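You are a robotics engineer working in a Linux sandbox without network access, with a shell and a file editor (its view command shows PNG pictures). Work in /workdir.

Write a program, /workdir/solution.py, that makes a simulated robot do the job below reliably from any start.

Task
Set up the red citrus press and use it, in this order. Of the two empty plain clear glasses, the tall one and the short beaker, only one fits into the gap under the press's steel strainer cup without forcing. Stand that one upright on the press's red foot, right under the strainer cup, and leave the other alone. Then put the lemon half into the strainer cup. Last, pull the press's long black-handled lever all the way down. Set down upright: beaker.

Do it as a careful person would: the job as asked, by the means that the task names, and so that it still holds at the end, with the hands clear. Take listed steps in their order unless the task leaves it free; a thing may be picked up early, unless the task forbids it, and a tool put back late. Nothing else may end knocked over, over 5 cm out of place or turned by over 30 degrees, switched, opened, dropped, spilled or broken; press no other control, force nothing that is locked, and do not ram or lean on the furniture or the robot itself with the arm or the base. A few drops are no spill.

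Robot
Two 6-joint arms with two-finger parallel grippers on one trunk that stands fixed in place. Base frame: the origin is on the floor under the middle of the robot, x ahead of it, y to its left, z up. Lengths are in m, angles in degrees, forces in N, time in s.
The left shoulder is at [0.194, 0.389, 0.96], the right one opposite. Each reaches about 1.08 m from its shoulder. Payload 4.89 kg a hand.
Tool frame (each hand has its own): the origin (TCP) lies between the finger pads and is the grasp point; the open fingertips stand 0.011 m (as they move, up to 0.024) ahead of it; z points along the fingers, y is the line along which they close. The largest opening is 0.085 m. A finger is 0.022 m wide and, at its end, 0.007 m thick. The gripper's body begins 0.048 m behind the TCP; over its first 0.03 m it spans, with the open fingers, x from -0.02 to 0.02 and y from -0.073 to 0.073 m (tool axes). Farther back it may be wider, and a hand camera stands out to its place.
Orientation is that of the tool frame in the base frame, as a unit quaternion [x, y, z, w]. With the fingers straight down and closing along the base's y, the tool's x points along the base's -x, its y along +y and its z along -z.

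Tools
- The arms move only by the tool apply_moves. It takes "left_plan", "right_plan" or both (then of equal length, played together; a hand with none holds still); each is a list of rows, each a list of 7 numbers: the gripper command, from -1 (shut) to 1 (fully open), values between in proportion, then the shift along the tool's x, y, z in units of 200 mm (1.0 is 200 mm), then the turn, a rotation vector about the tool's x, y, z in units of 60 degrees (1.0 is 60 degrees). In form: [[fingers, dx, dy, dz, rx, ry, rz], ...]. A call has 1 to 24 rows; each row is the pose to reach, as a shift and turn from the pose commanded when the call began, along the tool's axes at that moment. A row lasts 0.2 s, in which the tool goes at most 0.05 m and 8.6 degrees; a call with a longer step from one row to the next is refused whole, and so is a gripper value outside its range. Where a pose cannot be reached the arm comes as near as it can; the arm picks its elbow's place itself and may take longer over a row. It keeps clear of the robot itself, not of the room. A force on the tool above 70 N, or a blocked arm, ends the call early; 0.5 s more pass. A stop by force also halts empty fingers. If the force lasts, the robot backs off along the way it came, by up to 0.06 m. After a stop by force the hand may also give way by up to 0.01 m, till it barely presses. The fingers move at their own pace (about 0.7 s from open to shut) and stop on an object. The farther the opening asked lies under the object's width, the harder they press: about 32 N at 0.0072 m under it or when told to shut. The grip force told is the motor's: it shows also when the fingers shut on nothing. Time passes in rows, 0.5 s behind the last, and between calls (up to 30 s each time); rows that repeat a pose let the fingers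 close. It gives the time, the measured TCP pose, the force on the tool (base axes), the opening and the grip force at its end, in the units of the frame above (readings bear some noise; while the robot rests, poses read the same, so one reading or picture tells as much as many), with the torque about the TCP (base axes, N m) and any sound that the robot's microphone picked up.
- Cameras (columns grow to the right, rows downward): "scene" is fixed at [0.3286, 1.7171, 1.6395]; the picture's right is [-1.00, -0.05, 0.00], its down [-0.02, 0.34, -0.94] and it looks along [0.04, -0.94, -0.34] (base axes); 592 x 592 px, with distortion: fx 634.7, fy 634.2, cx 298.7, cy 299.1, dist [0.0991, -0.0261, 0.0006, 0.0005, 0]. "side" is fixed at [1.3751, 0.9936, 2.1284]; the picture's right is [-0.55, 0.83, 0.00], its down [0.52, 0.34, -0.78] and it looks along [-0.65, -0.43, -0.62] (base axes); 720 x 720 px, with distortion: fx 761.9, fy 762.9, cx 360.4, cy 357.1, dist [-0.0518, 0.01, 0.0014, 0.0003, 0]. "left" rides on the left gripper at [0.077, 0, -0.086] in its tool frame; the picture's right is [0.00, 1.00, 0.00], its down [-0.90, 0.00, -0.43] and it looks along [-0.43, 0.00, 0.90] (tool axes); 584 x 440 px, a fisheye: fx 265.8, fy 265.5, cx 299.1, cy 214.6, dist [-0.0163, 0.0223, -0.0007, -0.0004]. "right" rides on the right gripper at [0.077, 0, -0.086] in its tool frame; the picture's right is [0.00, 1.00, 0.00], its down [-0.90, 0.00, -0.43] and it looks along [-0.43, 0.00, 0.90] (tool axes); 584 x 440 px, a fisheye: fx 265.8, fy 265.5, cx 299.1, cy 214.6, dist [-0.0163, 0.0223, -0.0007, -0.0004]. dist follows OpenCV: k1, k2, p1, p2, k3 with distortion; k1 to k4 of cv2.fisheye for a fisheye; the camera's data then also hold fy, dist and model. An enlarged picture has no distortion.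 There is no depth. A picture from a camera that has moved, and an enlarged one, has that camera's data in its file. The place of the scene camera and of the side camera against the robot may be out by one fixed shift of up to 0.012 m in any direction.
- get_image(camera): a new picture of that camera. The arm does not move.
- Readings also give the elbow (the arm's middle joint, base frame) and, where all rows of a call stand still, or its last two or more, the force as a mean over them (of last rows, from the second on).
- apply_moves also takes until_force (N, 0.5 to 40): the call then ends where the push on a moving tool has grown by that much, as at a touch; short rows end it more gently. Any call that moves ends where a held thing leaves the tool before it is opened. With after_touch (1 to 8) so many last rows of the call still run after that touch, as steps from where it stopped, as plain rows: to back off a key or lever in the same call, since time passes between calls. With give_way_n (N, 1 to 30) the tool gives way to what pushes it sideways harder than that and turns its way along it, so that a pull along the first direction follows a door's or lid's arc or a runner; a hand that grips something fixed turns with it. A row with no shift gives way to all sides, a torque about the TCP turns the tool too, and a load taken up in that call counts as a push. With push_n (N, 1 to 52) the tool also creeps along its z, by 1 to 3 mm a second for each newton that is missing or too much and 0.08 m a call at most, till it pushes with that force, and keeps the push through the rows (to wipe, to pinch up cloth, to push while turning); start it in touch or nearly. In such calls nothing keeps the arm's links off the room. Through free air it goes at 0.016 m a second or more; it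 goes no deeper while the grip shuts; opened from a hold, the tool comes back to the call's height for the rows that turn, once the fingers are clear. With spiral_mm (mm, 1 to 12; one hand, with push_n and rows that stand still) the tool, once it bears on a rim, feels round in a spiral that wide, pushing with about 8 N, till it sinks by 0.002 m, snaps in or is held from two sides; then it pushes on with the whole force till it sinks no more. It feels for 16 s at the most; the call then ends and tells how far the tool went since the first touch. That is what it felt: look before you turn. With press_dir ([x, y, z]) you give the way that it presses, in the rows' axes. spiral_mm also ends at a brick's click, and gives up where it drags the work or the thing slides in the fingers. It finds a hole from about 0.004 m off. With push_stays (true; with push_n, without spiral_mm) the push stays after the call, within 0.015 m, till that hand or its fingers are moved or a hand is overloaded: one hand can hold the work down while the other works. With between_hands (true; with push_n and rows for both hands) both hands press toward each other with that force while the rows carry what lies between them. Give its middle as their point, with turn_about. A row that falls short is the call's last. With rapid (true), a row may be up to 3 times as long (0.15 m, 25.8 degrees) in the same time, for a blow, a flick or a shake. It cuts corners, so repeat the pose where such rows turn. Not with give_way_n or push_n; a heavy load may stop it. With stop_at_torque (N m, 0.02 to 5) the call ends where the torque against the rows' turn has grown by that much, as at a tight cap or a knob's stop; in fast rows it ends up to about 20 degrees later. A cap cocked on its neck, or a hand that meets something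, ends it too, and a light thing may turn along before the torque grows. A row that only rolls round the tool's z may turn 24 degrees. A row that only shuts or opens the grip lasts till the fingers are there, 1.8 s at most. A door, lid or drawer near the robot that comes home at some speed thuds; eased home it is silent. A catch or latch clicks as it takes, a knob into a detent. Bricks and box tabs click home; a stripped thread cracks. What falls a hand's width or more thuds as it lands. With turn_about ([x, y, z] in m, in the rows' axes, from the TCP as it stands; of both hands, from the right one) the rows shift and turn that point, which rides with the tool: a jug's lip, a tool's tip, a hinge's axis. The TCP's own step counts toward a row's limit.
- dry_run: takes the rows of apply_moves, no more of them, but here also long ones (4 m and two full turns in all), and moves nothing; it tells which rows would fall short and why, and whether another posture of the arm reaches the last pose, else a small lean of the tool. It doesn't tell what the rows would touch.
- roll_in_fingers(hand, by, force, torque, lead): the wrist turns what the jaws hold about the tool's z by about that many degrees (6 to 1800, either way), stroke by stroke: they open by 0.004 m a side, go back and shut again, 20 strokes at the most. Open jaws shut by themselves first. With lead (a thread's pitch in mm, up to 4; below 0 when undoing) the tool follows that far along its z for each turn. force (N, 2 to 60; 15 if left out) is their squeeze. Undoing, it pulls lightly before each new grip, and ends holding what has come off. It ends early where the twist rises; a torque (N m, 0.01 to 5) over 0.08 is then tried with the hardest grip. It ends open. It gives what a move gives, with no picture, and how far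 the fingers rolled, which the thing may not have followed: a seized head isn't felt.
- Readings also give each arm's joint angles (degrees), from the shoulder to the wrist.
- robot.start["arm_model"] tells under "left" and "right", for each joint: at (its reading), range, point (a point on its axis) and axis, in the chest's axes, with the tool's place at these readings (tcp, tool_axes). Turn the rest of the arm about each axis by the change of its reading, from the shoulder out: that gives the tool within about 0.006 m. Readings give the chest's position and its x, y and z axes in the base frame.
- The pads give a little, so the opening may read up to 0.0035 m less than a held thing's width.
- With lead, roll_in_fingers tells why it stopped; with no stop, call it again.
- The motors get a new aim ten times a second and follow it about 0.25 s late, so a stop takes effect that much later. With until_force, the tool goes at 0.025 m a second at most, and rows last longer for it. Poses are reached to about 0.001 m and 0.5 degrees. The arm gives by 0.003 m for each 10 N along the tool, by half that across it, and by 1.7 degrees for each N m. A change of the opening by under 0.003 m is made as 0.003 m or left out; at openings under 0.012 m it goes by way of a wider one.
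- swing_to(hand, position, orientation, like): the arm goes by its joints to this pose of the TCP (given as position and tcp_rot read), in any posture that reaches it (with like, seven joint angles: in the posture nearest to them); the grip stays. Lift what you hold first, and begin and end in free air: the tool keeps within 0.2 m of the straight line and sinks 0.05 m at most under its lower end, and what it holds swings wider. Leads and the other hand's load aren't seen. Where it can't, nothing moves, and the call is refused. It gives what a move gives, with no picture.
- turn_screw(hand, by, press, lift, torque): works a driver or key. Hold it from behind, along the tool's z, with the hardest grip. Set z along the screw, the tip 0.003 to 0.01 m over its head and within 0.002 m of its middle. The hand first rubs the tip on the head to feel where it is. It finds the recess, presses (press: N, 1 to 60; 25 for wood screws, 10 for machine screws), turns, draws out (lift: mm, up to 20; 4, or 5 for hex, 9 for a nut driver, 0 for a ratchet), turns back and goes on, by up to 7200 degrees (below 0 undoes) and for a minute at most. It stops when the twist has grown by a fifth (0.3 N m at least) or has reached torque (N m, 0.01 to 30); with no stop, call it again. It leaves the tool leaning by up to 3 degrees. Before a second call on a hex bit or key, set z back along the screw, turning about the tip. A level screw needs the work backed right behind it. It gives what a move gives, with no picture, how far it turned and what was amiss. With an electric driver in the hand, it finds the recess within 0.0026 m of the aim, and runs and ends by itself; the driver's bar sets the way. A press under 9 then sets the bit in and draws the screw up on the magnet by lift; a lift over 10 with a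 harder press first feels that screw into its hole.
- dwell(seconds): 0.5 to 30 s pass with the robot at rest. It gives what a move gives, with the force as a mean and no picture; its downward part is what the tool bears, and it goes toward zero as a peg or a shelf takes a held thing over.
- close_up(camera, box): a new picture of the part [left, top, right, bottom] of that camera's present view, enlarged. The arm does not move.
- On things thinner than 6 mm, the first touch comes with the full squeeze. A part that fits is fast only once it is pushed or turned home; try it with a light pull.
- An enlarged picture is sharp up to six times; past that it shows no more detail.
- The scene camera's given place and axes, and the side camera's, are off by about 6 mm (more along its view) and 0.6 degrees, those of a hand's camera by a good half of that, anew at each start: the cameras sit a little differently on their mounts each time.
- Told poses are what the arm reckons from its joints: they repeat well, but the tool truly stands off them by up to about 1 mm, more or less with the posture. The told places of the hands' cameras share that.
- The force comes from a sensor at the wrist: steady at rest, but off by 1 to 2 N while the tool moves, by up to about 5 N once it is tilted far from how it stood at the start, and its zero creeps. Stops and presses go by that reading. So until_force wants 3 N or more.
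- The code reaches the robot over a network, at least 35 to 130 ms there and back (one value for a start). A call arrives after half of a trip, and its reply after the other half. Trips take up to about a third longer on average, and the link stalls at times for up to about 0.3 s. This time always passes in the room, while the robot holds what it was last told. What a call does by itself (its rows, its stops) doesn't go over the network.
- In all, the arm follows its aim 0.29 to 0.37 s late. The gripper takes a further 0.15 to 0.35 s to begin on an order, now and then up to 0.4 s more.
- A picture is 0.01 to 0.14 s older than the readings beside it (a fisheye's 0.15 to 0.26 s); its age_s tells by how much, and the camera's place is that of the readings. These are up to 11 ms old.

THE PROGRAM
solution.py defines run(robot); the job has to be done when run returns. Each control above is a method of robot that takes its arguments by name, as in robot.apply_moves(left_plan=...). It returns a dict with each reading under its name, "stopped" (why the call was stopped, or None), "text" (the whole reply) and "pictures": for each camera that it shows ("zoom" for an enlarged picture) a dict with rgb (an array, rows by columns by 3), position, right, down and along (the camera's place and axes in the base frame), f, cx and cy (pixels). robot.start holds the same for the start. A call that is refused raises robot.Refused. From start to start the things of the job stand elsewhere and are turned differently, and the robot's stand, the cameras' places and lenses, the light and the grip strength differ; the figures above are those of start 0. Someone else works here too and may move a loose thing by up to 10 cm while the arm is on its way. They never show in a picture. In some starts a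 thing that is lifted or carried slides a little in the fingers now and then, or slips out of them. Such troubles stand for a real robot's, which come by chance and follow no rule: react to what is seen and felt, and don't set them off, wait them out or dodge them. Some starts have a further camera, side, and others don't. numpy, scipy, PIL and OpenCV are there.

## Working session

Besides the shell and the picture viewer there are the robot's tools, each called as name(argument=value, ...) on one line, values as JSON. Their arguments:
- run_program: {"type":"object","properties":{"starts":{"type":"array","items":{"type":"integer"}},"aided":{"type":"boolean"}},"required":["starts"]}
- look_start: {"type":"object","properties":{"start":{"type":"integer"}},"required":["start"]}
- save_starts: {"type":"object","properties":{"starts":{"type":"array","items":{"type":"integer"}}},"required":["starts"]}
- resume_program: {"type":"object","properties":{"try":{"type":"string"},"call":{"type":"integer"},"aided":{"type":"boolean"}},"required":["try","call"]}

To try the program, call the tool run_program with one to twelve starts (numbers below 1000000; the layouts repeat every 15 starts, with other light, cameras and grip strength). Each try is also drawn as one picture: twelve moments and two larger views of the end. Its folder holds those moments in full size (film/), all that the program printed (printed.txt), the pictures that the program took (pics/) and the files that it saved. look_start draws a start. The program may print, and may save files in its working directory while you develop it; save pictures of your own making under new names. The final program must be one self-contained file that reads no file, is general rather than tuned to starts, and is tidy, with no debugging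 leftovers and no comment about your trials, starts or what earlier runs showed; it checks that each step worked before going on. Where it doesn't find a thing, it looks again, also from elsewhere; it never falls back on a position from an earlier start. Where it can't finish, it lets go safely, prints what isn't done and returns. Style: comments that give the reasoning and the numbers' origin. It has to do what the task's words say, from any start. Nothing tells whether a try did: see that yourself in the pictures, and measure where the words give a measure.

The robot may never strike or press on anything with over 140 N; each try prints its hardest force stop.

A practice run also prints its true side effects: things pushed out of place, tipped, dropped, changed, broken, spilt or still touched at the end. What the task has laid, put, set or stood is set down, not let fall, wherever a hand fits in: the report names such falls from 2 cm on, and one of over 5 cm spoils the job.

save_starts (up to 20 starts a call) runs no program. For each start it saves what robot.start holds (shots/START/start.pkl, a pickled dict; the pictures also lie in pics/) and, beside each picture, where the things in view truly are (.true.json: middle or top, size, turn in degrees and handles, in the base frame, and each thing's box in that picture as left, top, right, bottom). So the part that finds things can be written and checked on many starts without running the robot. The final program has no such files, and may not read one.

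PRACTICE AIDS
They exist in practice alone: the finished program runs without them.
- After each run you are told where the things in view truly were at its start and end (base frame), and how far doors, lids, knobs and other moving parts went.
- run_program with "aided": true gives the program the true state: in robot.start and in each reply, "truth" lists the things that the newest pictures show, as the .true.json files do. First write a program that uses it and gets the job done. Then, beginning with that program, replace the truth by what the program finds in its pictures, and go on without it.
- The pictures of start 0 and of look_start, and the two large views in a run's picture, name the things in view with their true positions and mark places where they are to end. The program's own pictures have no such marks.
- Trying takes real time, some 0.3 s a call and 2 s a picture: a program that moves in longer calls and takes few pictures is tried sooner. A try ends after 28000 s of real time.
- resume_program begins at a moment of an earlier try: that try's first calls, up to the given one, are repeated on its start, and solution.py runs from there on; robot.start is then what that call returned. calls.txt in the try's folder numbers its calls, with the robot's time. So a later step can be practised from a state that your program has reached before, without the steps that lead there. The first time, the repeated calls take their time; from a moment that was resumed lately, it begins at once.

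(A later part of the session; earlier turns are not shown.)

```bash
cd /workdir && cat src/60_job.py
```

```text
LEAST_SCORE = {BEAKER: 0.42, TALL_GLASS: 0.42, LEMON: 0.3}
SURVEYS = ((0, 65, 0.55), (-40, 70, 0.5), (-80, 60, 0.5), (25, 60, 0.5))
TOLERANCE = {BEAKER: 0.008, LEMON: 0.014}


def corners(middle, half, height):
    return middle + np.array(list(itertools.product((-half, half), (-half, half), (0, height))))


class Job:
    def __init__(self, robot):
        self.robot = robot
        self.arms = [Arm(robot, hand) for hand in ("left", "right")]
        self.mount = np.zeros(6)
        self.press = self.board = None
        self.places = {}
        self.strength = 0.0
        self.surveys = itertools.cycle(SURVEYS)

    def note(self, *words):
        pass

    def other(self, arm):
        return self.arms[arm is self.arms[0]]

    def things(self, without=None):
        shapes = [self.press.holds(union(list(FIXTURES.values())))]
        shapes += [post(*place[:2], RADIUS[name] + 0.006, place[2], place[2] + HEIGHT[name] + 0.003)
                   for name, place in self.places.items() if name != without]
        if self.board:
            board = self.board.holds(box((*-BOARD_SIZE / 2 - 0.006, 0), (*BOARD_SIZE / 2 + 0.006, BOARD_Z)))
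            shapes.append(board)
        return union(shapes)

    def room(self, arm, without=None):
        other = self.other(arm)
        return union([self.things(without), self.press.holds(lever(LEVER_UP)), other.as_obstacle(other.pose)])

    def airspace(self, arm):
        return union([self.room(arm), self.press.holds(CLUTTER)])

    def on_surface(self, places):
        flat = places * [1, 1, 0] + 0.905 * UP
        z = np.where(FIXTURES["foot"](self.press.from_base(flat)) < 0.005, FOOT_Z, COUNTER_Z)
        if self.board:
            z = np.where(BOARD(self.board.from_base(flat)) < 0.012, BOARD_Z, z)
        return places * [1, 1, 0] + z[..., None] * UP

    def picture(self, camera):
        self.robot.dwell(seconds=0.5)
        return self.view(camera, self.robot.get_image(camera=camera)["pictures"][camera])

    def view(self, camera, picture):
        return View(camera, picture, self.mount if camera == self.arm.hand else np.zeros(6))

    def zoom(self, view, points):
        pixels, size = view.project(points), view.rgb.shape[1::-1]
        pixels = np.clip(pixels[pixels[:, 0] > -1e3], 0, np.array(size) - 1)
        if len(pixels) == 0 or np.ptp(pixels, axis=0).min() < 16:
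            return None
        reply = self.robot.close_up(camera=view.name, box=[int(v) for v in (*pixels.min(0), *pixels.max(0))])
        return self.view(view.name, reply["pictures"]["zoom"])

    def look(self, target, heading, elevation, distance, margin=0.02):
        changes = sorted(itertools.product((0, 15, -15, 30, -30, 50, -50), (0, 10, -10, -20), (1, 1.2, 0.85, 1.45)),
                         key=lambda c: abs(c[0]) / 20 + abs(c[1]) / 10 + abs(c[2] - 1) * 6)
        poses = [viewpoint(self.press.to_base(target), np.degrees(self.press.yaw) + heading + a, elevation + b, distance * c)
                 for a, b, c in changes]
        room = self.airspace(self.arm)
        free = self.arm.slack(*map(np.array, zip(*poses)), room, joined=False)
        for k in np.flatnonzero(free > margin)[:5]:
            if self.arm.travel(poses[k], room):
                return self.picture(self.arm.hand)
        return None

    def find_press(self):
        views = [self.view(camera, picture) for camera, picture in self.robot.start["pictures"].items()]
        for swivel in (45, -90, 45):
            press, _ = find_press(views)
            zooms = [self.zoom(view, corners(press.origin + COUNTER_Z * UP, 0.17, 0.25)) for view in views]
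            press, score = find_press([zoom for zoom in zooms if zoom] or views)
            self.note("coarse", press.pose, score)
            if score > 0.5:
                self.press = press
                self.arm = min(self.arms, key=lambda arm: np.linalg.norm(arm.kin.point[0] - press.to_base([0, 0.25, 1])))
                return
            for arm in self.arms:
                arm.follow([(arm.pos + 0.05 * UP, turn(UP, np.radians(swivel)) @ arm.rot)], until_force=10)
            views = [self.picture(view.name) for view in views]
        raise GiveUp("the press is nowhere to be seen")

    def measure_press(self):
        zooms = []
        for sight in (((0.1, 0.2, 0.95), 0, 65, 0.55, 0.05), ((0, 0, 0.99), 0, 50, 0.28), ((0, 0, 0.99), -90, 50, 0.3),
                      ((0, 0, 0.99), -45, 60, 0.35), ((0, 0, 0.99), -120, 40, 0.35), ((0, 0, 0.99), 20, 65, 0.4)):
            view = self.look(*sight)
            if not view:
                continue
            if not zooms:
                self.press, score = find_press([view], self.press)
                self.note("medium", self.press.pose, score)
            zoom = self.zoom(view, self.press.to_base([*corners([0, -0.025, FOOT_Z], 0.115, 0), *corners([0, 0, GRID_Z], 0.06, 0)]))
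            zooms += [zoom] if zoom else []
            for _ in range(2):
                sightings = [sighting for zoom in zooms for sighting in press_marks(zoom, self.press)]
                if len(sightings) >= 3:
                    self.press, self.mount[:], misfit = fit_press(sightings, self.press)
            good = [point[2] for (_, point, _), miss in zip(sightings, misfit) if miss < 0.002] if len(sightings) >= 3 else []
            self.note("fine", self.press.pose, self.mount * 1000, len(sightings), len(good), good and np.sort(misfit)[-3:] * 1000)
            if len(zooms) >= 3 and len(good) >= 9 and good.count(GRID_Z) >= 2:
                return
        raise GiveUp("the press could not be measured")

    def spot(self, view, names, middle, half, step):
        view = self.zoom(view, corners(middle, half + 0.04, max(HEIGHT[name] for name in names)))
        if not view:
            return {}
        places = grid(middle, half, step)
        if middle[2] < SPOUT_Z:
            places = self.on_surface(places)
        found = {}
        for name in names:
            scores = lemon_scores(view, places) if name == LEMON else \
                rim_scores(view, places + HEIGHT[name] * UP, RADIUS[name] - 0.001, 0.0007)
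            scores = scores * possible(view, self.press, name, places)
            self.note("spot", name, places[peak(scores)], scores.max())
            if scores.max() > LEAST_SCORE[name]:
                found[name] = (scores.max(), places[peak(scores)])
        return found

    def survey(self, wanted, others):
        best = {}
        for _ in SURVEYS:
            view = self.look((0.1, 0.22, 0.95), *next(self.surveys))
            if not view:
                continue
            board, score = find_board([view], grid(self.press.to_base([0.15, 0.25, 0]), 0.45, 0.004), 0.004)
            self.note("board", self.press.from_base(board.origin), np.degrees(board.yaw - self.press.yaw), score)
            if score > 0.5:
                self.board = board
            tiles = [self.press.to_base([u, v, COUNTER_Z]) for u, v in
                     ((0.04, 0.13), (0.3, 0.13), (0.04, 0.39), (0.3, 0.39), (0.02, -0.1))]
            searches = [([wanted, *others], tile, 0.135) for tile in tiles]
            if self.board:
                searches.append(([LEMON], self.board.origin + BOARD_Z * UP, 0.145))
            for names, middle, half in searches:
                for name, (score, place) in self.spot(view, names, middle, half, 0.002).items():
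                    if name not in best or score > best[name]:
                        best[name], self.places[name] = score, place
            if self.board and all(name in self.places for name in (wanted, *others)):
                return
        if wanted not in self.places:
            raise GiveUp(f"the {wanted} is nowhere to be seen")

    def see_again(self, name, place):
        found = self.spot(self.picture(self.arm.hand), [name], place, 0.03, 0.001)
        return found[name][1] if found else None

    def target(self, name):
        return self.press.to_base([0, 0, FOOT_Z if name == BEAKER else GRID_Z])

    def check(self, name):
        target = self.target(name)
        self.places.pop(name, None)
        for heading in (-70, -100, -30):
            view = self.look(self.press.from_base(target) + HEIGHT[name] * 0.7 * UP, heading, 32 if name == BEAKER else 55, 0.24)
            found = view and self.spot(view, [name], target, 0.04, 0.001)
            if found:
                self.places[name] = found[name][1]
                return self.arrived(name)
        return False

    def arrived(self, name):
        return name in self.places and np.linalg.norm(self.places[name] - self.target(name)) < TOLERANCE[name]

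    def plan(self, name, banned):
        room, source, target = self.room(self.arm, without=name), self.places[name], self.target(name)

        def attempt(start, end, dips):
            plans = (plan_move(self.arm, room, self.press, name, start, end, dip, banned) for dip in dips)
            return next(filter(None, plans), None)

        plan = attempt(source, target, LEMON_DIPS if name == LEMON else [BEAKER_DIP])
        if plan:
            return plan, target
        if name == BEAKER:
            for u, v in ((0.02, 0.15), (0.08, 0.16), (-0.05, 0.15), (0.14, 0.2), (0.02, 0.22)):
                stage = self.press.to_base([u, v, COUNTER_Z])
                plan = attempt(stage, target, [BEAKER_DIP]) and attempt(source, stage, [BEAKER_DIP, *STAGING_DIPS])
                if plan:
                    return plan, stage
        raise GiveUp(f"there is no clear way to move the {name}")

    def must(self, stopped):
        if stopped:
            raise GiveUp(f"the arm was stopped: {stopped}")

    def take(self, name):
        arm = self.arm
        if name == BEAKER:
            arm.grip(0.056)
            self.strength = arm.squeeze
            return arm.opening > 0.06
        arm.grip(0.046 if self.strength < 32 else 0.054)
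        self.note("lemon grip", self.strength, arm.asked, arm.opening, arm.squeeze)
        return arm.squeeze > 8

    def set_down(self, name, way):
        arm = self.arm
        arm.follow([moved(arm.aim, (way.poses[-1][0][2] - 0.008 - arm.aim[0][2]) * UP)], speed=0.012, until_force=3)
        arm.grip(MAX_OPENING if name == BEAKER else 0.062)
        self.withdraw(way)

    def withdraw(self, way):
        arm = self.arm
        self.must(arm.follow(way.poses[-2:-1], speed=0.07))
        self.must(arm.follow(way.poses[-3::-1], speed=0.12))

    def escape(self, name):
        arm, room = self.arm, self.room(self.arm, without=name)
        arm.grip(OPEN_FOR[name] if arm.pos[2] < SPOUT_Z else 0.062)
        backs = [moved(arm.aim, 0.004 * UP - back * unit(arm.rot[:, 2] * [1, 1, 0])) for back in (0.015, 0.06, 0.12)]
        paths = [[back, moved(back, max(ABOVE_Z - back[0][2], 0.04) * UP)] for back in backs]
        self.must(arm.follow(max(paths, key=lambda path: min(arm.clearance(path, room), AMPLE)), speed=0.06))

    def holding(self):
        return self.arm.squeeze > 6 and self.arm.opening > self.arm.asked - 0.003

    def carry(self, name, plan):
        arm, passed = self.arm, []
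        for pose in plan.carry:
            stopped = arm.follow([pose], speed=0.04 if not passed else 0.07 if name == BEAKER else 0.12)
            if stopped:
                break
            passed.append(pose)
        else:
            self.set_down(name, plan.put)
            return True
        self.robot.dwell(seconds=1)
        arm.follow([arm.aim])
        self.note("carry stopped", stopped, arm.opening, arm.squeeze)
        if self.holding() and not arm.follow(passed[::-1] or [arm.aim], speed=0.06):
            self.set_down(name, plan.pick)
            return False
        self.escape(name)
        return True

    def bring(self, name, others):
        arm, banned = self.arm, set()
        for _ in range(10):
            if name not in self.places:
                self.survey(name, others)
            if self.arrived(name):
                return
            source = self.places[name]
            plan, target = self.plan(name, banned)
            self.note("plan", name, plan.pick.heading, plan.put.heading, len(plan.carry), target)
            top, hover, near, grasp = plan.pick.poses
            if not (arm.travel(top, self.airspace(arm), OPEN_FOR[name])
                    and arm.reaches([hover, near, grasp, *plan.carry, *plan.put.poses[::-1]])):
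                self.note("banned")
                banned.add((plan.pick.heading, plan.put.heading))
                continue
            stopped = arm.follow([hover], speed=0.1)
            seen = None if stopped else self.see_again(name, source)
            if seen is None or np.linalg.norm(seen - source) > 0.005:
                self.note("moved", seen)
                self.places[name] = seen
                if seen is None:
                    del self.places[name]
                self.must(arm.follow([top]))
                continue
            del self.places[name]
            near, grasp, lifted = (moved(pose, seen - source) for pose in (near, grasp, plan.carry[0]))
            if arm.follow([near, grasp], speed=0.06, until_force=8) or not self.take(name):
                self.note("missed")
                arm.grip(OPEN_FOR[name])
                self.withdraw(plan.pick)
                continue
            if not self.carry(name, plan._replace(carry=[lifted, *plan.carry[1:]])):
                banned.add((plan.pick.heading, plan.put.heading))
            if np.allclose(target, self.target(name)):
                self.check(name)
        raise GiveUp(f"the {name} could not be brought to its place")

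    def make_way(self, arm, path):
        other = self.other(arm)
        turned = other.joints(other.home) + np.radians([[angle, 0, 0, 0, 0, 0] for angle in (0, 25, -25, 50, -50, 75, -75)])
        for pose in [other.aim, *zip(*other.kin.forward(turned)[2:])]:
            if arm.clearance(path, other.as_obstacle(pose)) >= min(0.04, arm.clearance(path, self.things())):
                if pose is other.aim or (other.clearance([pose], self.airspace(other)) > 0.03
                                         and other.travel(pose, self.airspace(other))):
                    return True
        return False

    def plan_lever(self):
        options, things = [], self.things()
        for arm in self.arms:
            for style in itertools.product((0, 15, -15, 30, -30, 180, 160, 200), (0, 20, 35, 50, 60), (1, -1)):
                path = lever_path(self.press, style)
                free = arm.clearance(path, things)
                if free > 0.008 and arm.clearance(path[:2], self.press.holds(lever(LEVER_UP))) > LEAST:
                    options.append((min(free, 0.025) - 0.012 * abs(np.sin(np.radians(style[0]))) - 5e-5 * style[1], arm, style))
        return [option[1:] for option in sorted(options, key=lambda option: -option[0])]

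    def pull_lever(self):
        for arm, style in self.plan_lever()[:6]:
            path = lever_path(self.press, style)
            self.note("lever", arm.hand, style)
            if not (self.make_way(arm, path) and arm.travel(path[0], self.airspace(arm))
                    and arm.reaches(path[1::2])):
                continue
            done = not arm.follow(path[1:2], speed=0.06, until_force=8) and self.work_lever(arm, style)
            arm.grip(MAX_OPENING)
            self.must(arm.follow(path[:1], speed=0.1))
            if done:
                return
        raise GiveUp("the lever could not be pulled all the way down")

    def lever_angle(self, arm):
        _, v, z = self.press.from_base(arm.pos) - PIVOT
        return np.degrees(np.arctan2(z, v))

    def work_lever(self, arm, style):
        arm.grip(0)
        if abs(arm.opening - 2 * HANDLE_RADIUS) > 0.006:
            return False
        stopped = arm.follow(lever_arc(self.press, style, LEVER_UP, 12), speed=0.08) or \
            arm.follow(lever_arc(self.press, style, 12, 4), speed=0.015)
        idle, push = arm.force[2], 0.0
        for angle in (1, 0, *np.arange(-0.5, -4.1, -0.35)):
            if stopped or push > 40:
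                break
            stopped = arm.follow([lever_grasp(self.press, style, angle)], speed=0.015)
            push = arm.force[2] - idle
        done = not stopped and push > 30 and self.lever_angle(arm) < 2 and arm.opening > 0.02
        self.note("pressed", push, self.lever_angle(arm), done)
        if done:
            self.robot.dwell(seconds=3)
        low = max(self.lever_angle(arm), 6)
        self.must(arm.follow([lever_grasp(self.press, style, low)], speed=0.02))
        self.must(arm.follow(lever_arc(self.press, style, low, 92), speed=0.08))
        self.must(arm.follow(lever_arc(self.press, style, 92, LEVER_UP - 0.5), speed=0.02))
        return done


def run(robot, job=None):
    job = job or Job(robot)
    steps = ["stand the beaker under the strainer", "put the lemon half into the strainer", "pull the lever down"]
    try:
        job.find_press()
        job.measure_press()
        job.bring(BEAKER, [TALL_GLASS, LEMON])
        steps.pop(0)
        job.places.pop(LEMON, None)
        job.bring(LEMON, [TALL_GLASS])
        steps.pop(0)
        if not job.check(BEAKER):
            steps.insert(0, "stand the beaker under the strainer again")
            job.bring(BEAKER, [TALL_GLASS])
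            steps.pop(0)
        job.pull_lever()
    except (GiveUp, robot.Refused) as reason:
        print(f"Not done: {'; '.join(steps)} ({reason}).")
    else:
        print("Done.")
```

```bash
cd /workdir && for s in 13 0; do echo "=== $s"; cut -c1-260 runs/011_start$s/log.txt | head -110; done
```

```text
=== 13
   # coarse [ 0.708 -0.046  0.   ] 1.171
5 2.5 measure_press/look/travel/follow l [0.5928, 0.1537, 1.3435] F [-0.2, 1.4, -0.9] o 0.0853 0.0   ('juice', 0.684, 0.145, 0.943, 0) ('lemon', 0.764, 0.32, 0.94, 0) 100.0
   # medium [ 0.705 -0.037  0.   ] 1.331
   # fine [ 0.705  -0.0398  0.0052] [-0.0007  0.1961 -0.2028  3.8585 -2.317  -2.2381] 4 4 [0.4568 0.4803 1.0463]
9 6.9 measure_press/look/travel/follow l [0.6295, -0.0405, 1.1566] F [-0.9, 1.0, -1.1] o 0.0853 0.2   ('juice', 0.684, 0.145, 0.943, 0) ('lemon', 0.764, 0.32, 0.94, 0) 100.0
   # fine [ 0.7049 -0.0412 -0.0005] [-0.0036  1.5906 -0.9489  5.0531 -4.7377 -0.3147] 8 8 [0.4499 0.4538 0.997 ]
13 11.9 measure_press/look/travel/follow l [0.7047, 0.0469, 1.1717] F [-1.2, 0.5, -1.5] o 0.0853 0.1   ('juice', 0.684, 0.145, 0.943, 0) ('lemon', 0.764, 0.32, 0.94, 0) 100.0
   # fine [ 0.7005 -0.0404  0.0016] [ 0.8836 -0.8871 -3.8054  6.4852 -4.6051 -0.5293] 11 11 [0.5231 0.6285 0.8317]
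17 17.5 bring/survey/look/travel/follow l [0.6909, 0.1794, 1.2999] F [-0.1, 0.2, -1.0] o 0.0853 0.0   ('juice', 0.684, 0.145, 0.943, 0) ('lemon', 0.764, 0.32, 0.94, 0) 100.0
   # board [0.0982 0.3661 0.    ] 2.911 0.885
   # spot beaker [0.6843 0.1437 0.9   ] 0.67
   # spot tall glass [0.6663 0.1457 0.9   ] 0.297
   # spot lemon half [0.7103 0.1457 0.9   ] 0.016
   # spot beaker [1.0103 0.1621 0.9   ] 0.552
   # spot tall glass [1.0003 0.1521 0.9   ] 0.426
   # spot lemon half [0.9303 0.0001 0.9   ] 0.025
   # spot beaker [0.8299 0.4097 0.922 ] 0.186
   # spot tall glass [0.6079 0.4337 0.9   ] 0.179
   # spot lemon half [0.7639 0.3177 0.922 ] 0.256
   # spot beaker [1.0839 0.3201 0.9   ] 0.407
   # spot tall glass [1.0079 0.2921 0.9   ] 0.655
   # spot lemon half [0.8999 0.3901 0.922 ] 0.2
   # spot beaker [ 0.6567 -0.0684  0.912 ] 0.277
   # spot tall glass [ 0.8187 -0.0224  0.9   ] 0.258
   # spot lemon half [ 0.8007 -0.1924  0.9   ] 0.125
   # spot lemon half [0.7641 0.3178 0.922 ] 0.625
   # plan beaker -60 -60 4 [ 0.7005 -0.0404  0.912 ]
26 25.1 bring/travel/follow l [0.6749, 0.1601, 1.11] F [-0.3, 0.6, -0.3] o 0.0853 0.1   ('juice', 0.684, 0.145, 0.943, 0) ('lemon', 0.764, 0.32, 0.94, 0) 100.0
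28 26.9 bring/follow l [0.6749, 0.1602, 1.0228] F [0.0, 0.2, 0.0] o 0.0853 0.0   ('juice', 0.684, 0.145, 0.943, 0) ('lemon', 0.764, 0.32, 0.94, 0) 100.0
   # spot beaker [0.6843 0.1447 0.9   ] 0.6
32 31.9 bring/follow l [0.6823, 0.1488, 0.9482] F [-1.7, 3.8, -2.1] o 0.0853 0.0   ('juice', 0.684, 0.145, 0.943, 0) ('lemon', 0.764, 0.32, 0.94, 0) 100.0
33 33.9 bring/take/grip/follow l [0.6826, 0.1478, 0.9484] F [-1.9, 3.5, -2.2] o 0.0648 43.1   ('juice', 0.685, 0.144, 0.943, 0) ('lemon', 0.764, 0.32, 0.94, 0) 100.0
34 35.2 bring/carry/follow l [0.6825, 0.1481, 0.9681] F [-2.2, 3.2, -4.2] o 0.0648 42.7   ('juice', 0.685, 0.144, 0.962, 0) ('lemon', 0.764, 0.32, 0.94, 0) 100.0
35 37.3 bring/carry/follow l [0.6382, 0.0672, 0.9799] F [-1.7, 4.1, -2.9] o 0.0648 42.4   ('juice', 0.641, 0.063, 0.974, 0) ('lemon', 0.764, 0.32, 0.94, 0) 100.0
36 39.2 bring/carry/follow l [0.6783, -0.0022, 0.9738] F [-2.1, 3.6, -3.0] o 0.0645 42.7   ('juice', 0.681, -0.006, 0.968, 0) ('lemon', 0.764, 0.32, 0.94, 0) 100.0
37 40.5 bring/carry/follow l [0.6976, -0.0371, 0.9677] F [-2.0, 3.7, -3.4] o 0.0645 43.0   ('juice', 0.7, -0.041, 0.962, 0) ('lemon', 0.764, 0.32, 0.94, 0) 100.0
38 42.2 bring/carry/set_down/follow l [0.6982, -0.0365, 0.9602] F [-1.7, 3.1, -2.3] o 0.0645 43.3 stopped in row 6 (left hand): the force on the tool changed by as much as was asked; the commanded pose now lies on the row's line  ('juice', 0.7, -0.04, 0.955, 0
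39 43.5 bring/carry/set_down/grip/follow l [0.6982, -0.0365, 0.9602] F [-2.1, 3.0, -2.4] o 0.0853 0.0   ('juice', 0.7, -0.04, 0.955, 0) ('lemon', 0.764, 0.32, 0.94, 0) 100.0
40 45.6 bring/carry/set_down/withdraw/follow l [0.6519, 0.0436, 0.9663] F [-1.9, 3.4, -1.9] o 0.0853 0.1   ('juice', 0.7, -0.04, 0.955, 0) ('lemon', 0.764, 0.32, 0.94, 0) 100.0
41 47.9 bring/carry/set_down/withdraw/follow l [0.6438, 0.0581, 1.1107] F [-0.9, 1.0, -1.0] o 0.0853 0.1   ('juice', 0.7, -0.04, 0.955, 0) ('lemon', 0.764, 0.32, 0.94, 0) 100.0
42 49.2 bring/check/look/travel/follow l [0.678, 0.0224, 1.1] F [-0.8, 1.6, -1.0] o 0.0853 0.1   ('juice', 0.7, -0.04, 0.955, 0) ('lemon', 0.764, 0.32, 0.94, 0) 100.0
   # spot beaker [ 0.7005 -0.0404  0.912 ] 0.593
46 53.4 bring/survey/look/travel/follow l [0.6821, 0.2785, 1.318] F [0.2, 0.3, -1.7] o 0.0853 0.0   ('juice', 0.7, -0.04, 0.955, 0) ('lemon', 0.764, 0.32, 0.94, 0) 100.0
   # board [0.0982 0.3661 0.    ] 2.911 0.858
   # spot lemon half [ 0.8523 -0.0103  0.9   ] 0.025
   # spot tall glass [0.7863 0.0537 0.9   ] 0.405
   # spot lemon half [0.9263 0.0061 0.9   ] 0.046
   # spot tall glass [0.9883 0.1301 0.9   ] 0.475
   # spot lemon half [0.7619 0.3177 0.922 ] 0.314
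   # spot tall glass [0.8699 0.2297 0.922 ] 0.209
   # spot lemon half [0.9079 0.2741 0.922 ] 0.095
   # spot tall glass [1.0079 0.2941 0.9   ] 0.678
   # spot lemon half [ 0.8427 -0.2484  0.9   ] 0.08
   # spot tall glass [ 0.7587 -0.1604  0.912 ] 0.271
   # spot lemon half [0.7621 0.3178 0.922 ] 0.328
   # plan lemon half -120 -120 4 [ 0.7005 -0.0404  1.075 ]
55 60.2 bring/travel/follow l [0.7697, 0.3298, 1.1113] F [0.6, 0.2, -0.2] o 0.0805 0.0   ('juice', 0.7, -0.04, 0.955, 0) ('lemon', 0.764, 0.32, 0.94, 0) 100.0
57 62.2 bring/follow l [0.7706, 0.33, 1.0016] F [0.0, 0.5, 0.1] o 0.0805 0.1   ('juice', 0.7, -0.04, 0.955, 0) ('lemon', 0.764, 0.32, 0.94, 0) 100.0
   # spot lemon half [0.7641 0.3188 0.922 ] 0.811
61 66.5 bring/follow l [0.7644, 0.3183, 0.9469] F [0.2, 0.0, -0.2] o 0.0805 0.1   ('juice', 0.7, -0.04, 0.955, 0) ('lemon', 0.764, 0.32, 0.94, 0) 100.0
62 68.4 bring/take/grip/follow l [0.7644, 0.3183, 0.9472] F [0.3, 0.6, -0.8] o 0.0543 1.0 stopped in row 1 (left hand): the held thing left the tool; the commanded pose is now the measured one  ('juice', 0.7, -0.04, 0.955, 0) ('lemon', 0.765, 0.319, 0.94, 0) 1
   # lemon grip 43.1 0.054 0.054 1.0
   # missed
63 69.7 bring/grip/follow l [0.7643, 0.3183, 0.9472] F [0.6, 0.6, -0.6] o 0.0805 0.0   ('juice', 0.7, -0.04, 0.955, 0) ('lemon', 0.765, 0.319, 0.94, 0) 100.0
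64 71.0 bring/withdraw/follow l [0.7615, 0.318, 0.9816] F [0.2, 0.1, -1.1] o 0.0805 0.1   ('juice', 0.7, -0.04, 0.955, 0) ('lemon', 0.765, 0.319, 0.94, 0) 100.0
65 73.1 bring/withdraw/follow l [0.7692, 0.3309, 1.1099] F [-0.3, -0.2, -0.5] o 0.0805 0.1   ('juice', 0.7, -0.04, 0.955, 0) ('lemon', 0.765, 0.319, 0.94, 0) 100.0
66 75.7 bring/survey/look/travel/follow l [0.7336, 0.3196, 1.3174] F [-0.3, 1.0, 0.2] o 0.0853 0.1   ('juice', 0.7, -0.04, 0.955, 0) ('lemon', 0.765, 0.319, 0.94, 0) 100.0
   # board [0.0982 0.3701 0.    ] 2.911 0.786
   # spot lemon half [ 0.8523 -0.0103  0.9   ] 0.035
   # spot tall glass [0.8323 0.0117 0.9   ] 0.3
   # spot lemon half [0.9243 0.0061 0.9   ] 0.045
   # spot tall glass [1.0003 0.0841 0.9   ] 0.485
   # spot lemon half [0.7639 0.3177 0.922 ] 0.362
   # spot tall glass [0.7339 0.4457 0.9   ] 0.174
   # spot lemon half [1.1319 0.2281 0.9   ] 0.036
   # spot tall glass [1.0079 0.2921 0.9   ] 0.66
   # spot lemon half [ 0.6767 -0.2264  0.9   ] 0.1
   # spot tall glass [ 0.7347 -0.0124  0.912 ] 0.225
   # spot lemon half [0.7641 0.3178 0.922 ] 0.41
   # plan lemon half -120 -120 4 [ 0.7005 -0.0404  1.075 ]
75 81.8 bring/travel/follow l [0.7713, 0.3309, 1.11] F [-0.1, 0.1, -0.8] o 0.0805 0.1   ('juice', 0.7, -0.04, 0.955, 0) ('lemon', 0.765, 0.319, 0.94, 0) 100.0
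77 83.8 bring/follow l [0.7717, 0.3307, 1.001] F [-0.2, -0.1, -0.6] o 0.0805 0.1   ('juice', 0.7, -0.04, 0.955, 0) ('lemon', 0.765, 0.319, 0.94, 0) 100.0
   # spot lemon half [0.7651 0.3188 0.922 ] 0.809
81 88.1 bring/follow l [0.7653, 0.3188, 0.9463] F [-0.2, -0.2, 0.0] o 0.0805 0.1   ('juice', 0.7, -0.04, 0.955, 0) ('lemon', 0.765, 0.319, 0.94, 0) 100.0
82 89.3 bring/take/grip/follow l [0.7654, 0.3188, 0.9464] F [0.0, -0.3, 0.4] o 0.0548 1.8   ('juice', 0.7, -0.04, 0.955, 0) ('lemon', 0.765, 0.319, 0.94, 0) 100.0
   # lemon grip 43.1 0.054 0.055 1.8
   # missed
83 90.9 bring/grip/follow l [0.7653, 0.3189, 0.9464] F [0.2, -0.1, 0.2] o 0.0807 0.0   ('juice', 0.7, -0.04, 0.955, 0) ('lemon', 0.765, 0.319, 0.94, 0) 100.0
84 92.2 bring/withdraw/follow l [0.7633, 0.3175, 0.9816] F [-0.8, 0.3, -1.3] o 0.0807 0.1   ('juice', 0.7, -0.04, 0.955, 0) ('lemon', 0.765, 0.319, 0.94, 0) 100.0
85 94.3 bring/withdraw/follow l [0.7708, 0.3309, 1.1101] F [-0.5, 0.2, -1.5] o 0.0807 0.1   ('juice', 0.7, -0.04, 0.955, 0) ('lemon', 0.765, 0.319, 0.94, 0) 100.0
86 99.8 bring/survey/look/travel/follow l [0.6595, 0.1133, 1.3166] F [0.2, 0.5, -1.0] o 0.0853 0.0   ('juice', 0.7, -0.04, 0.955, 0) ('lemon', 0.765, 0.319, 0.94, 0) 100.0
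   # board [0.0982 0.3621 0.    ] 2.911 0.895
   # spot lemon half [0.7983 0.2257 0.922 ] 0.03
   # spot tall glass [0.8743 0.0057 0.9   ] 0.289
   # spot lemon half [1.1303 0.2261 0.9   ] 0.02
   # spot tall glass [0.9443 0.0501 0.9   ] 0.473
   # spot lemon half [0.6779 0.3757 0.922 ] 0.132
   # spot tall glass [0.8519 0.2697 0.922 ] 0.191
   # spot lemon half [0.8979 0.3861 0.922 ] 0.222
   # spot tall glass [1.0079 0.2921 0.9   ] 0.684
   # spot lemon half [ 0.7767 -0.2464  0.9   ] 0.049
   # spot tall glass [ 0.6467 -0.0084  0.912 ] 0.246
   # spot lemon half [0.6801 0.3738 0.922 ] 0.136
95 105.2 bring/survey/look/travel/follow l [0.6912, 0.1792, 1.3] F [0.6, 0.1, -0.8] o 0.0853 0.1   ('juice', 0.7, -0.04, 0.955, 0) ('lemon', 0.765, 0.319, 0.94, 0) 100.0
   # board [0.0982 0.3661 0.    ] 2.911 0.885
   # spot lemon half [0.6703 0.2257 0.922 ] 0.02
   # spot tall glass [ 0.8203 -0.0223  0.9   ] 0.3
   # spot lemon half [0.9303 0.0001 0.9   ] 0.028
   # spot tall glass [0.9943 0.0601 0.9   ] 0.443
   # spot lemon half [0.7659 0.3177 0.922 ] 0.24
=== 0
   # coarse [0.4901 0.5009 0.6981] 0.851
4 2.8 measure_press/look/travel/follow l [0.3279, 0.6262, 1.3748] F [-0.6, -0.2, -0.1] o 0.0851 0.0   ('juice', 0.513, 0.641, 0.943, 0) ('lemon', 0.305, 0.84, 0.94, 0) 100.0
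   # medium [0.4885 0.5057 0.7679] 0.998
   # fine [0.4926 0.5041 0.7782] [-0.0004  0.2162 -0.3205  0.973  -1.9994 -1.2997] 4 4 [0.4321 0.4525 0.4629]
8 7.5 measure_press/look/travel/follow l [0.4392, 0.4508, 1.1563] F [-0.6, -0.7, -0.7] o 0.0851 0.0   ('juice', 0.513, 0.641, 0.943, 0) ('lemon', 0.305, 0.84, 0.94, 0) 100.0
   # fine [0.4914 0.5048 0.7815] [ 0.3402 -0.6494 -0.4531  1.7517  0.8445 -4.8456] 8 8 [0.6193 0.6792 0.7447]
12 12.6 measure_press/look/travel/follow l [0.4297, 0.5668, 1.1714] F [0.3, -0.8, -0.7] o 0.0851 0.0   ('juice', 0.513, 0.641, 0.943, 0) ('lemon', 0.305, 0.84, 0.94, 0) 100.0
   # fine [0.4879 0.5017 0.7821] [ 0.7543 -3.4678 -3.2161  2.9273 -0.1017 -3.7634] 11 10 [0.7015 0.7482 8.7945]
16 17.9 bring/survey/look/travel/follow l [0.3022, 0.6275, 1.3752] F [-0.3, -0.3, -0.3] o 0.0851 0.0   ('juice', 0.513, 0.641, 0.943, 0) ('lemon', 0.305, 0.84, 0.94, 0) 100.0
   # board [0.0307 0.4193 0.    ] 3.187 0.844
   # spot beaker [0.5127 0.6401 0.9   ] 0.783
   # spot tall glass [0.4787 0.6341 0.9   ] 0.366
   # spot lemon half [0.5407 0.5441 0.912 ] 0.023
   # spot beaker [0.6051 0.8574 0.9   ] 0.526
   # spot tall glass [0.6351 0.7834 0.9   ] 0.453
   # spot lemon half [0.5751 0.8674 0.9   ] 0.019
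   # spot beaker [0.1854 0.6766 0.922 ] 0.224
   # spot tall glass [0.3774 0.9406 0.9   ] 0.285
   # spot lemon half [0.1134 0.8026 0.922 ] 0.069
   # spot beaker [0.4059 1.0038 0.9   ] 0.482
   # spot tall glass [0.3859 0.9458 0.9   ] 0.649
   # spot lemon half [0.3339 0.8798 0.922 ] 0.05
   # spot beaker [0.4806 0.4389 0.912 ] 0.286
   # spot tall glass [0.6526 0.3649 0.9   ] 0.275
   # spot lemon half [0.6626 0.5449 0.9   ] 0.057
   # spot lemon half [0.0921 0.7788 0.922 ] 0.136
25 24.4 bring/survey/look/travel/follow l [0.3149, 0.7207, 1.339] F [-0.8, -0.5, 0.4] o 0.0851 0.0   ('juice', 0.513, 0.641, 0.943, 0) ('lemon', 0.305, 0.84, 0.94, 0) 100.0
   # board [0.0306 0.425  0.    ] 3.187 0.767
   # spot beaker [0.5127 0.6401 0.9   ] 0.873
   # spot tall glass [0.4747 0.6521 0.9   ] 0.368
   # spot lemon half [0.5187 0.6761 0.9   ] 0.02
   # spot beaker [0.5671 0.8894 0.9   ] 0.414
   # spot tall glass [0.6511 0.7574 0.9   ] 0.52
   # spot lemon half [0.5191 0.6754 0.9   ] 0.02
   # spot beaker [0.3754 0.9286 0.9   ] 0.215
   # spot tall glass [0.3774 0.9426 0.9   ] 0.23
   # spot lemon half [0.1834 0.6966 0.922 ] 0.118
   # spot beaker [0.5619 0.8858 0.9   ] 0.477
   # spot tall glass [0.3839 0.9458 0.9   ] 0.671
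   # spot lemon half [0.3019 0.8558 0.922 ] 0.107
   # spot beaker [0.5806 0.3489 0.9   ] 0.26
   # spot tall glass [0.5166 0.4069 0.912 ] 0.261
   # spot lemon half [0.7086 0.4889 0.9   ] 0.138
   # spot lemon half [0.0881 0.7768 0.922 ] 0.176
34 31.7 bring/survey/look/travel/follow l [0.2768, 0.8179, 1.3172] F [0.0, -0.6, 0.0] o 0.0851 0.0   ('juice', 0.513, 0.641, 0.943, 0) ('lemon', 0.305, 0.84, 0.94, 0) 100.0
   # board [0.0306 0.425  0.    ] 3.187 0.721
   # spot beaker [0.5127 0.6401 0.9   ] 0.786
   # spot tall glass [0.4527 0.6781 0.9   ] 0.359
   # spot lemon half [0.5147 0.6321 0.9   ] 0.018
   # spot beaker [0.5551 0.9094 0.9   ] 0.309
   # spot tall glass [0.5991 0.8534 0.9   ] 0.472
   # spot lemon half [0.5471 0.9414 0.9   ] 0.015
   # spot beaker [0.1274 0.7186 0.922 ] 0.178
   # spot tall glass [0.3754 0.9426 0.9   ] 0.265
   # spot lemon half [0.3054 0.8386 0.922 ] 0.187
   # spot beaker [0.4139 0.9658 0.9   ] 0.507
   # spot tall glass [0.3839 0.9478 0.9   ] 0.768
   # spot lemon half [0.3039 0.8538 0.922 ] 0.179
   # spot beaker [0.6666 0.4229 0.9   ] 0.31
   # spot tall glass [0.5906 0.5049 0.9   ] 0.216
   # spot lemon half [0.6546 0.3869 0.9   ] 0.059
   # spot lemon half [0.3061 0.8388 0.922 ] 0.277
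43 40.6 bring/survey/look/travel/follow l [0.3503, 0.5826, 1.3173] F [-0.5, 0.7, -0.3] o 0.0851 0.0   ('juice', 0.513, 0.641, 0.943, 0) ('lemon', 0.305, 0.84, 0.94, 0) 100.0
   # board [0.0307 0.4193 0.    ] 3.187 0.873
   # spot beaker [0.5127 0.6401 0.9   ] 0.724
   # spot tall glass [0.4787 0.6221 0.9   ] 0.333
   # spot lemon half [0.5327 0.5861 0.9   ] 0.03
   # spot beaker [0.5771 0.8514 0.9   ] 0.542
   # spot tall glass [0.5951 0.7354 0.9   ] 0.44
   # spot lemon half [0.5811 0.8594 0.9   ] 0.021
   # spot beaker [0.3214 0.8926 0.922 ] 0.211
   # spot tall glass [0.3774 0.8226 0.9   ] 0.215
   # spot lemon half [0.3474 0.8206 0.922 ] 0.076
   # spot beaker [0.4019 1.0298 0.9   ] 0.457
   # spot tall glass [0.3839 0.9478 0.9   ] 0.644
   # spot lemon half [0.3379 0.8538 0.922 ] 0.047
   # spot beaker [0.4886 0.4309 0.912 ] 0.279
   # spot tall glass [0.4386 0.4689 0.912 ] 0.259
   # spot lemon half [0.6766 0.5229 0.9   ] 0.046
   # spot lemon half [0.0961 0.7748 0.922 ] 0.152
   # plan beaker -40 -40 4 [0.4879 0.5017 0.912 ]
52 50.2 bring/travel/follow l [0.4978, 0.6524, 1.11] F [0.0, -1.0, 0.3] o 0.0851 0.1   ('juice', 0.513, 0.641, 0.943, 0) ('lemon', 0.305, 0.84, 0.94, 0) 100.0
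54 52.0 bring/follow l [0.4979, 0.652, 1.0231] F [0.0, -0.5, 0.3] o 0.0851 0.0   ('juice', 0.513, 0.641, 0.943, 0) ('lemon', 0.305, 0.84, 0.94, 0) 100.0
   # spot beaker [0.5127 0.6411 0.9   ] 0.767
58 57.2 bring/follow l [0.5096, 0.6433, 0.9479] F [0.0, -1.0, 0.1] o 0.0851 0.1   ('juice', 0.513, 0.641, 0.943, 0) ('lemon', 0.305, 0.84, 0.94, 0) 100.0
59 59.4 bring/take/grip/follow l [0.5095, 0.6433, 0.9479] F [0.0, -1.1, 0.1] o 0.0644 31.5   ('juice', 0.513, 0.641, 0.943, 0) ('lemon', 0.305, 0.84, 0.94, 0) 100.0
60 60.7 bring/carry/follow l [0.5094, 0.6434, 0.9677] F [-0.4, -2.1, -2.4] o 0.0644 31.4   ('juice', 0.513, 0.641, 0.962, 0) ('lemon', 0.305, 0.84, 0.94, 0) 100.0
61 63.4 bring/carry/follow l [0.393, 0.5809, 0.9801] F [0.3, -1.5, -1.4] o 0.0644 31.3   ('juice', 0.397, 0.578, 0.975, 0) ('lemon', 0.305, 0.84, 0.94, 0) 100.0
62 65.3 bring/carry/follow l [0.4543, 0.5297, 0.9742] F [-0.2, -1.4, -1.9] o 0.0644 31.6   ('juice', 0.458, 0.527, 0.969, 0) ('lemon', 0.305, 0.84, 0.94, 0) 100.0
63 66.6 bring/carry/follow l [0.4849, 0.504, 0.9677] F [-0.5, -1.1, -1.5] o 0.0644 31.7   ('juice', 0.489, 0.501, 0.962, 0) ('lemon', 0.305, 0.84, 0.94, 0) 100.0
64 68.3 bring/carry/set_down/follow l [0.4852, 0.5041, 0.96] F [0.2, -1.4, -0.3] o 0.0644 31.1 stopped in row 6 (left hand): the force on the tool changed by as much as was asked; the commanded pose now lies on the row's line  ('juice', 0.489, 0.501, 0.955, 0)
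65 69.8 bring/carry/set_down/grip/follow l [0.4852, 0.504, 0.96] F [-0.2, -1.7, 0.0] o 0.0851 0.0   ('juice', 0.489, 0.501, 0.955, 0) ('lemon', 0.305, 0.84, 0.94, 0) 100.0
66 71.9 bring/carry/set_down/withdraw/follow l [0.4122, 0.5637, 0.9665] F [-0.2, -1.6, -0.6] o 0.0851 0.1   ('juice', 0.489, 0.501, 0.955, 0) ('lemon', 0.305, 0.84, 0.94, 0) 100.0
67 74.2 bring/carry/set_down/withdraw/follow l [0.3995, 0.5748, 1.1099] F [-0.3, -0.4, -0.9] o 0.0851 0.0   ('juice', 0.489, 0.501, 0.955, 0) ('lemon', 0.305, 0.84, 0.94, 0) 100.0
68 75.8 bring/check/look/travel/follow l [0.4257, 0.5311, 1.0993] F [-0.4, -0.6, -1.2] o 0.0851 0.0   ('juice', 0.489, 0.501, 0.955, 0) ('lemon', 0.305, 0.84, 0.94, 0) 100.0
   # spot beaker [0.4889 0.5017 0.912 ] 0.641
72 80.5 bring/survey/look/travel/follow l [0.2999, 0.6264, 1.3737] F [-0.3, -0.3, -0.8] o 0.0851 0.1   ('juice', 0.489, 0.501, 0.955, 0) ('lemon', 0.305, 0.84, 0.94, 0) 100.0
   # board [0.0307 0.4193 0.    ] 3.187 0.846
   # spot lemon half [0.5427 0.5441 0.912 ] 0.025
   # spot tall glass [0.5107 0.5841 0.912 ] 0.276
   # spot lemon half [0.5811 0.8614 0.9   ] 0.023
   # spot tall glass [0.6351 0.7814 0.9   ] 0.513
   # spot lemon half [0.1114 0.8006 0.922 ] 0.065
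   # spot tall glass [0.3774 0.9386 0.9   ] 0.278
   # spot lemon half [0.3319 0.8798 0.922 ] 0.058
   # spot tall glass [0.3839 0.9438 0.9   ] 0.611
   # spot lemon half [0.6626 0.5469 0.9   ] 0.054
   # spot tall glass [0.6566 0.3649 0.9   ] 0.262
   # spot lemon half [0.0921 0.7788 0.922 ] 0.144
81 86.3 bring/survey/look/travel/follow l [0.3132, 0.7206, 1.3375] F [-0.3, -0.2, -0.1] o 0.0851 0.1   ('juice', 0.489, 0.501, 0.955, 0) ('lemon', 0.305, 0.84, 0.94, 0) 100.0
```

```bash
cd /workdir && ls runs/011_start0/pics | head -60; cat ds.py; cat mont.py; cat dev.py
```

```text
000_left.json
000_left.png
000_right.json
000_right.png
000_scene.json
000_scene.png
000_side.json
000_side.png
001_zoom.json
001_zoom.png
002_zoom.json
002_zoom.png
003_zoom.json
003_zoom.png
006_left.json
006_left.png
007_zoom.json
007_zoom.png
011_left.json
011_left.png
012_zoom.json
012_zoom.png
016_left.json
016_left.png
017_zoom.json
017_zoom.png
021_left.json
021_left.png
022_zoom.json
022_zoom.png
023_zoom.json
023_zoom.png
024_zoom.json
024_zoom.png
025_zoom.json
025_zoom.png
026_zoom.json
026_zoom.png
027_zoom.json
027_zoom.png
031_left.json
031_left.png
032_zoom.json
032_zoom.png
033_zoom.json
033_zoom.png
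034_zoom.json
034_zoom.png
035_zoom.json
035_zoom.png
036_zoom.json
036_zoom.png
037_zoom.json
037_zoom.png
041_left.json
041_left.png
042_zoom.json
042_zoom.png
043_zoom.json
043_zoom.png
import json, glob, os, numpy as np, dev
def index(d):
    log=json.load(open(d+'/log.json'))
    recs=[r for r in log if r['call'] in('get_image','close_up')]
    fs=[f for f in sorted(glob.glob(d+'/pics/*.png')) if not os.path.basename(f).startswith('000')]
    out=[dict(file=f'{d}/pics/000_{c}.png',tag='start',cam=c,zoom=False,truth=log[0]['truth'],read=log[0]['read'],n=0) for c in('scene','side','left','right') if os.path.exists(f'{d}/pics/000_{c}.png')]
    assert len(fs)==len(recs),(d,len(fs),len(recs))
    for f,r in zip(fs,recs): out.append(dict(file=f,tag=r['tag'],cam=r['cam'],zoom=r['call']=='close_up',truth=r['truth'],read=r['read'],n=r['n']))
    return out
class Lazy(dict):
    def __missing__(s,k): s[k]=index(dirs(k)[-1] if k>14 else [d for d in dirs(k) if '/007_' in d or '/008_' in d][-1]); return s[k]
def dirs(s): return sorted(d for d in glob.glob(f'/workdir/runs/*_start{s}') if os.path.exists(d+'/log.json'))
IDX=Lazy(); OLD=[0,1,2,4,5,6,7,8,9,10,11,12,13,14]
def get(s,tag,cam='left',zoom=None):
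    return [e for e in IDX[s] if e['tag']==tag and e['cam']==cam and (zoom is None or e['zoom']==zoom)]
def pic(e): return dev.load(e['file'])
def press(s):
    t=IDX[s][0]['truth']["press's strainer"]; return np.array([t['top'][0],t['top'][1],np.radians(t['yaw'])])
import sys, cv2, numpy as np
def mont(files,out,cols,w=None):
    ims=[cv2.imread(f) if isinstance(f,str) else f for f in files]
    ims=[i if i is not None else np.zeros((10,10,3),np.uint8) for i in ims]
    if w: ims=[cv2.resize(i,(w,int(i.shape[0]*w/i.shape[1])),interpolation=cv2.INTER_AREA) for i in ims]
    H=max(i.shape[0] for i in ims);W=max(i.shape[1] for i in ims)
    rows=(len(ims)+cols-1)//cols
    M=np.zeros((H*rows,W*cols,3),np.uint8)
    for k,i in enumerate(ims):
        M[k//cols*H:k//cols*H+i.shape[0],k%cols*W:k%cols*W+i.shape[1]]=i
    cv2.imwrite(out,M)
if __name__=='__main__':
    mont(sys.argv[4:],sys.argv[1],int(sys.argv[2]),int(sys.argv[3]) or None)
import json, cv2, numpy as np, pickle, glob
def load(path):
    p=json.load(open(path.replace('.png','.json')))
    for k in ('position','right','down','along','dist'):
        if k in p: p[k]=np.array(p[k],float)
    p['rgb']=cv2.imread(path)[:,:,::-1].copy()
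    return p
def proj(p,P):
    d=np.asarray(P,float)-p['position']
    x,y,z=d@p['right'],d@p['down'],d@p['along']
    fy=p.get('fy',p['f'])
    if p.get('model')=='fisheye':
        r=np.hypot(x,y)+1e-12; t=np.arctan2(r,z); k=p['dist']
        td=t*(1+k[0]*t**2+k[1]*t**4+k[2]*t**6+k[3]*t**8)
        a,b=x/r*td,y/r*td
    else:
        a,b=x/z,y/z
        if p.get('dist') is not None:
            k1,k2,p1,p2,k3=p['dist']; r2=a*a+b*b; g=1+k1*r2+k2*r2**2+k3*r2**3
            a,b=a*g+2*p1*a*b+p2*(r2+2*a*a),b*g+p1*(r2+2*b*b)+2*p2*a*b
    return np.stack([p['cx']+p['f']*a,p['cy']+fy*b],-1)
def ray(p,uv):
    uv=np.asarray(uv,float).reshape(-1,1,2)
    K=np.array([[p['f'],0,p['cx']],[0,p.get('fy',p['f']),p['cy']],[0,0,1]])
    if p.get('model')=='fisheye': n=cv2.fisheye.undistortPoints(uv,K,p['dist'])
    else: n=cv2.undistortPoints(uv,K,p.get('dist'))
    n=n.reshape(-1,2)
    d=n[:,:1]*p['right']+n[:,1:]*p['down']+p['along']
    return d/np.linalg.norm(d,axis=1)[:,None]
def hit(p,uv,axis,val):
    d=ray(p,uv); t=(val-p['position'][axis])/d[:,axis]
    return p['position']+d*t[:,None]
def truth(s):
    th={}
    for f in glob.glob(f'/workdir/shots/{s}/pics/*.true.json'):
        for t in json.load(open(f))['things']: th[t['name']]=t
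    return th
def pframe(s):
    t=truth(s)["press's strainer"]; a=np.radians(t['yaw'])
    return np.array([t['top'][0],t['top'][1],0.]),np.array([[np.cos(a),-np.sin(a),0],[np.sin(a),np.cos(a),0],[0,0,1]])
def ortho(p,O,R,z,ur=(-0.3,0.7),vr=(-0.3,0.7),res=0.002):
    u=np.arange(ur[0],ur[1],res); v=np.arange(vr[0],vr[1],res)
    U,V=np.meshgrid(u,v,indexing='ij')
    P=O+np.stack([U,V,np.full_like(U,z)],-1)@R.T
    uv=proj(p,P).astype(np.float32)
    im=cv2.remap(p['rgb'],uv[...,0],uv[...,1],cv2.INTER_LINEAR)[:,:,::-1].copy()
    for g in np.arange(-0.3,0.71,0.1):
        i=int(round((g-ur[0])/res)); j=int(round((g-vr[0])/res))
        c=(0,255,0) if abs(g)<1e-6 else (0,110,0)
        if 0<=i<im.shape[0]: im[i,::3]=c
        if 0<=j<im.shape[1]: im[::3,j]=c
    return im
```

```bash
cd /workdir && python3 mont.py v/a.jpg 4 450 runs/011_start0/pics/{021_left,027_zoom,031_left,037_zoom,041_left,047_zoom}.png runs/011_start7/pics/{022_left,028_zoom}.png 2>&1; ls runs/011_start7/pics | grep png | head -30 | tr '\n' ' '
```

```text
000_left.png 000_right.png 000_scene.png 000_side.png 001_zoom.png 002_zoom.png 003_zoom.png 004_zoom.png 007_left.png 009_zoom.png 012_left.png 013_zoom.png 017_left.png 018_zoom.png 022_left.png 023_zoom.png 024_zoom.png 025_zoom.png 026_zoom.png 027_zoom.png 028_zoom.png 032_left.png 033_zoom.png 034_zoom.png 035_zoom.png 036_zoom.png 037_zoom.png 038_zoom.png 042_left.png 043_zoom.png 
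```

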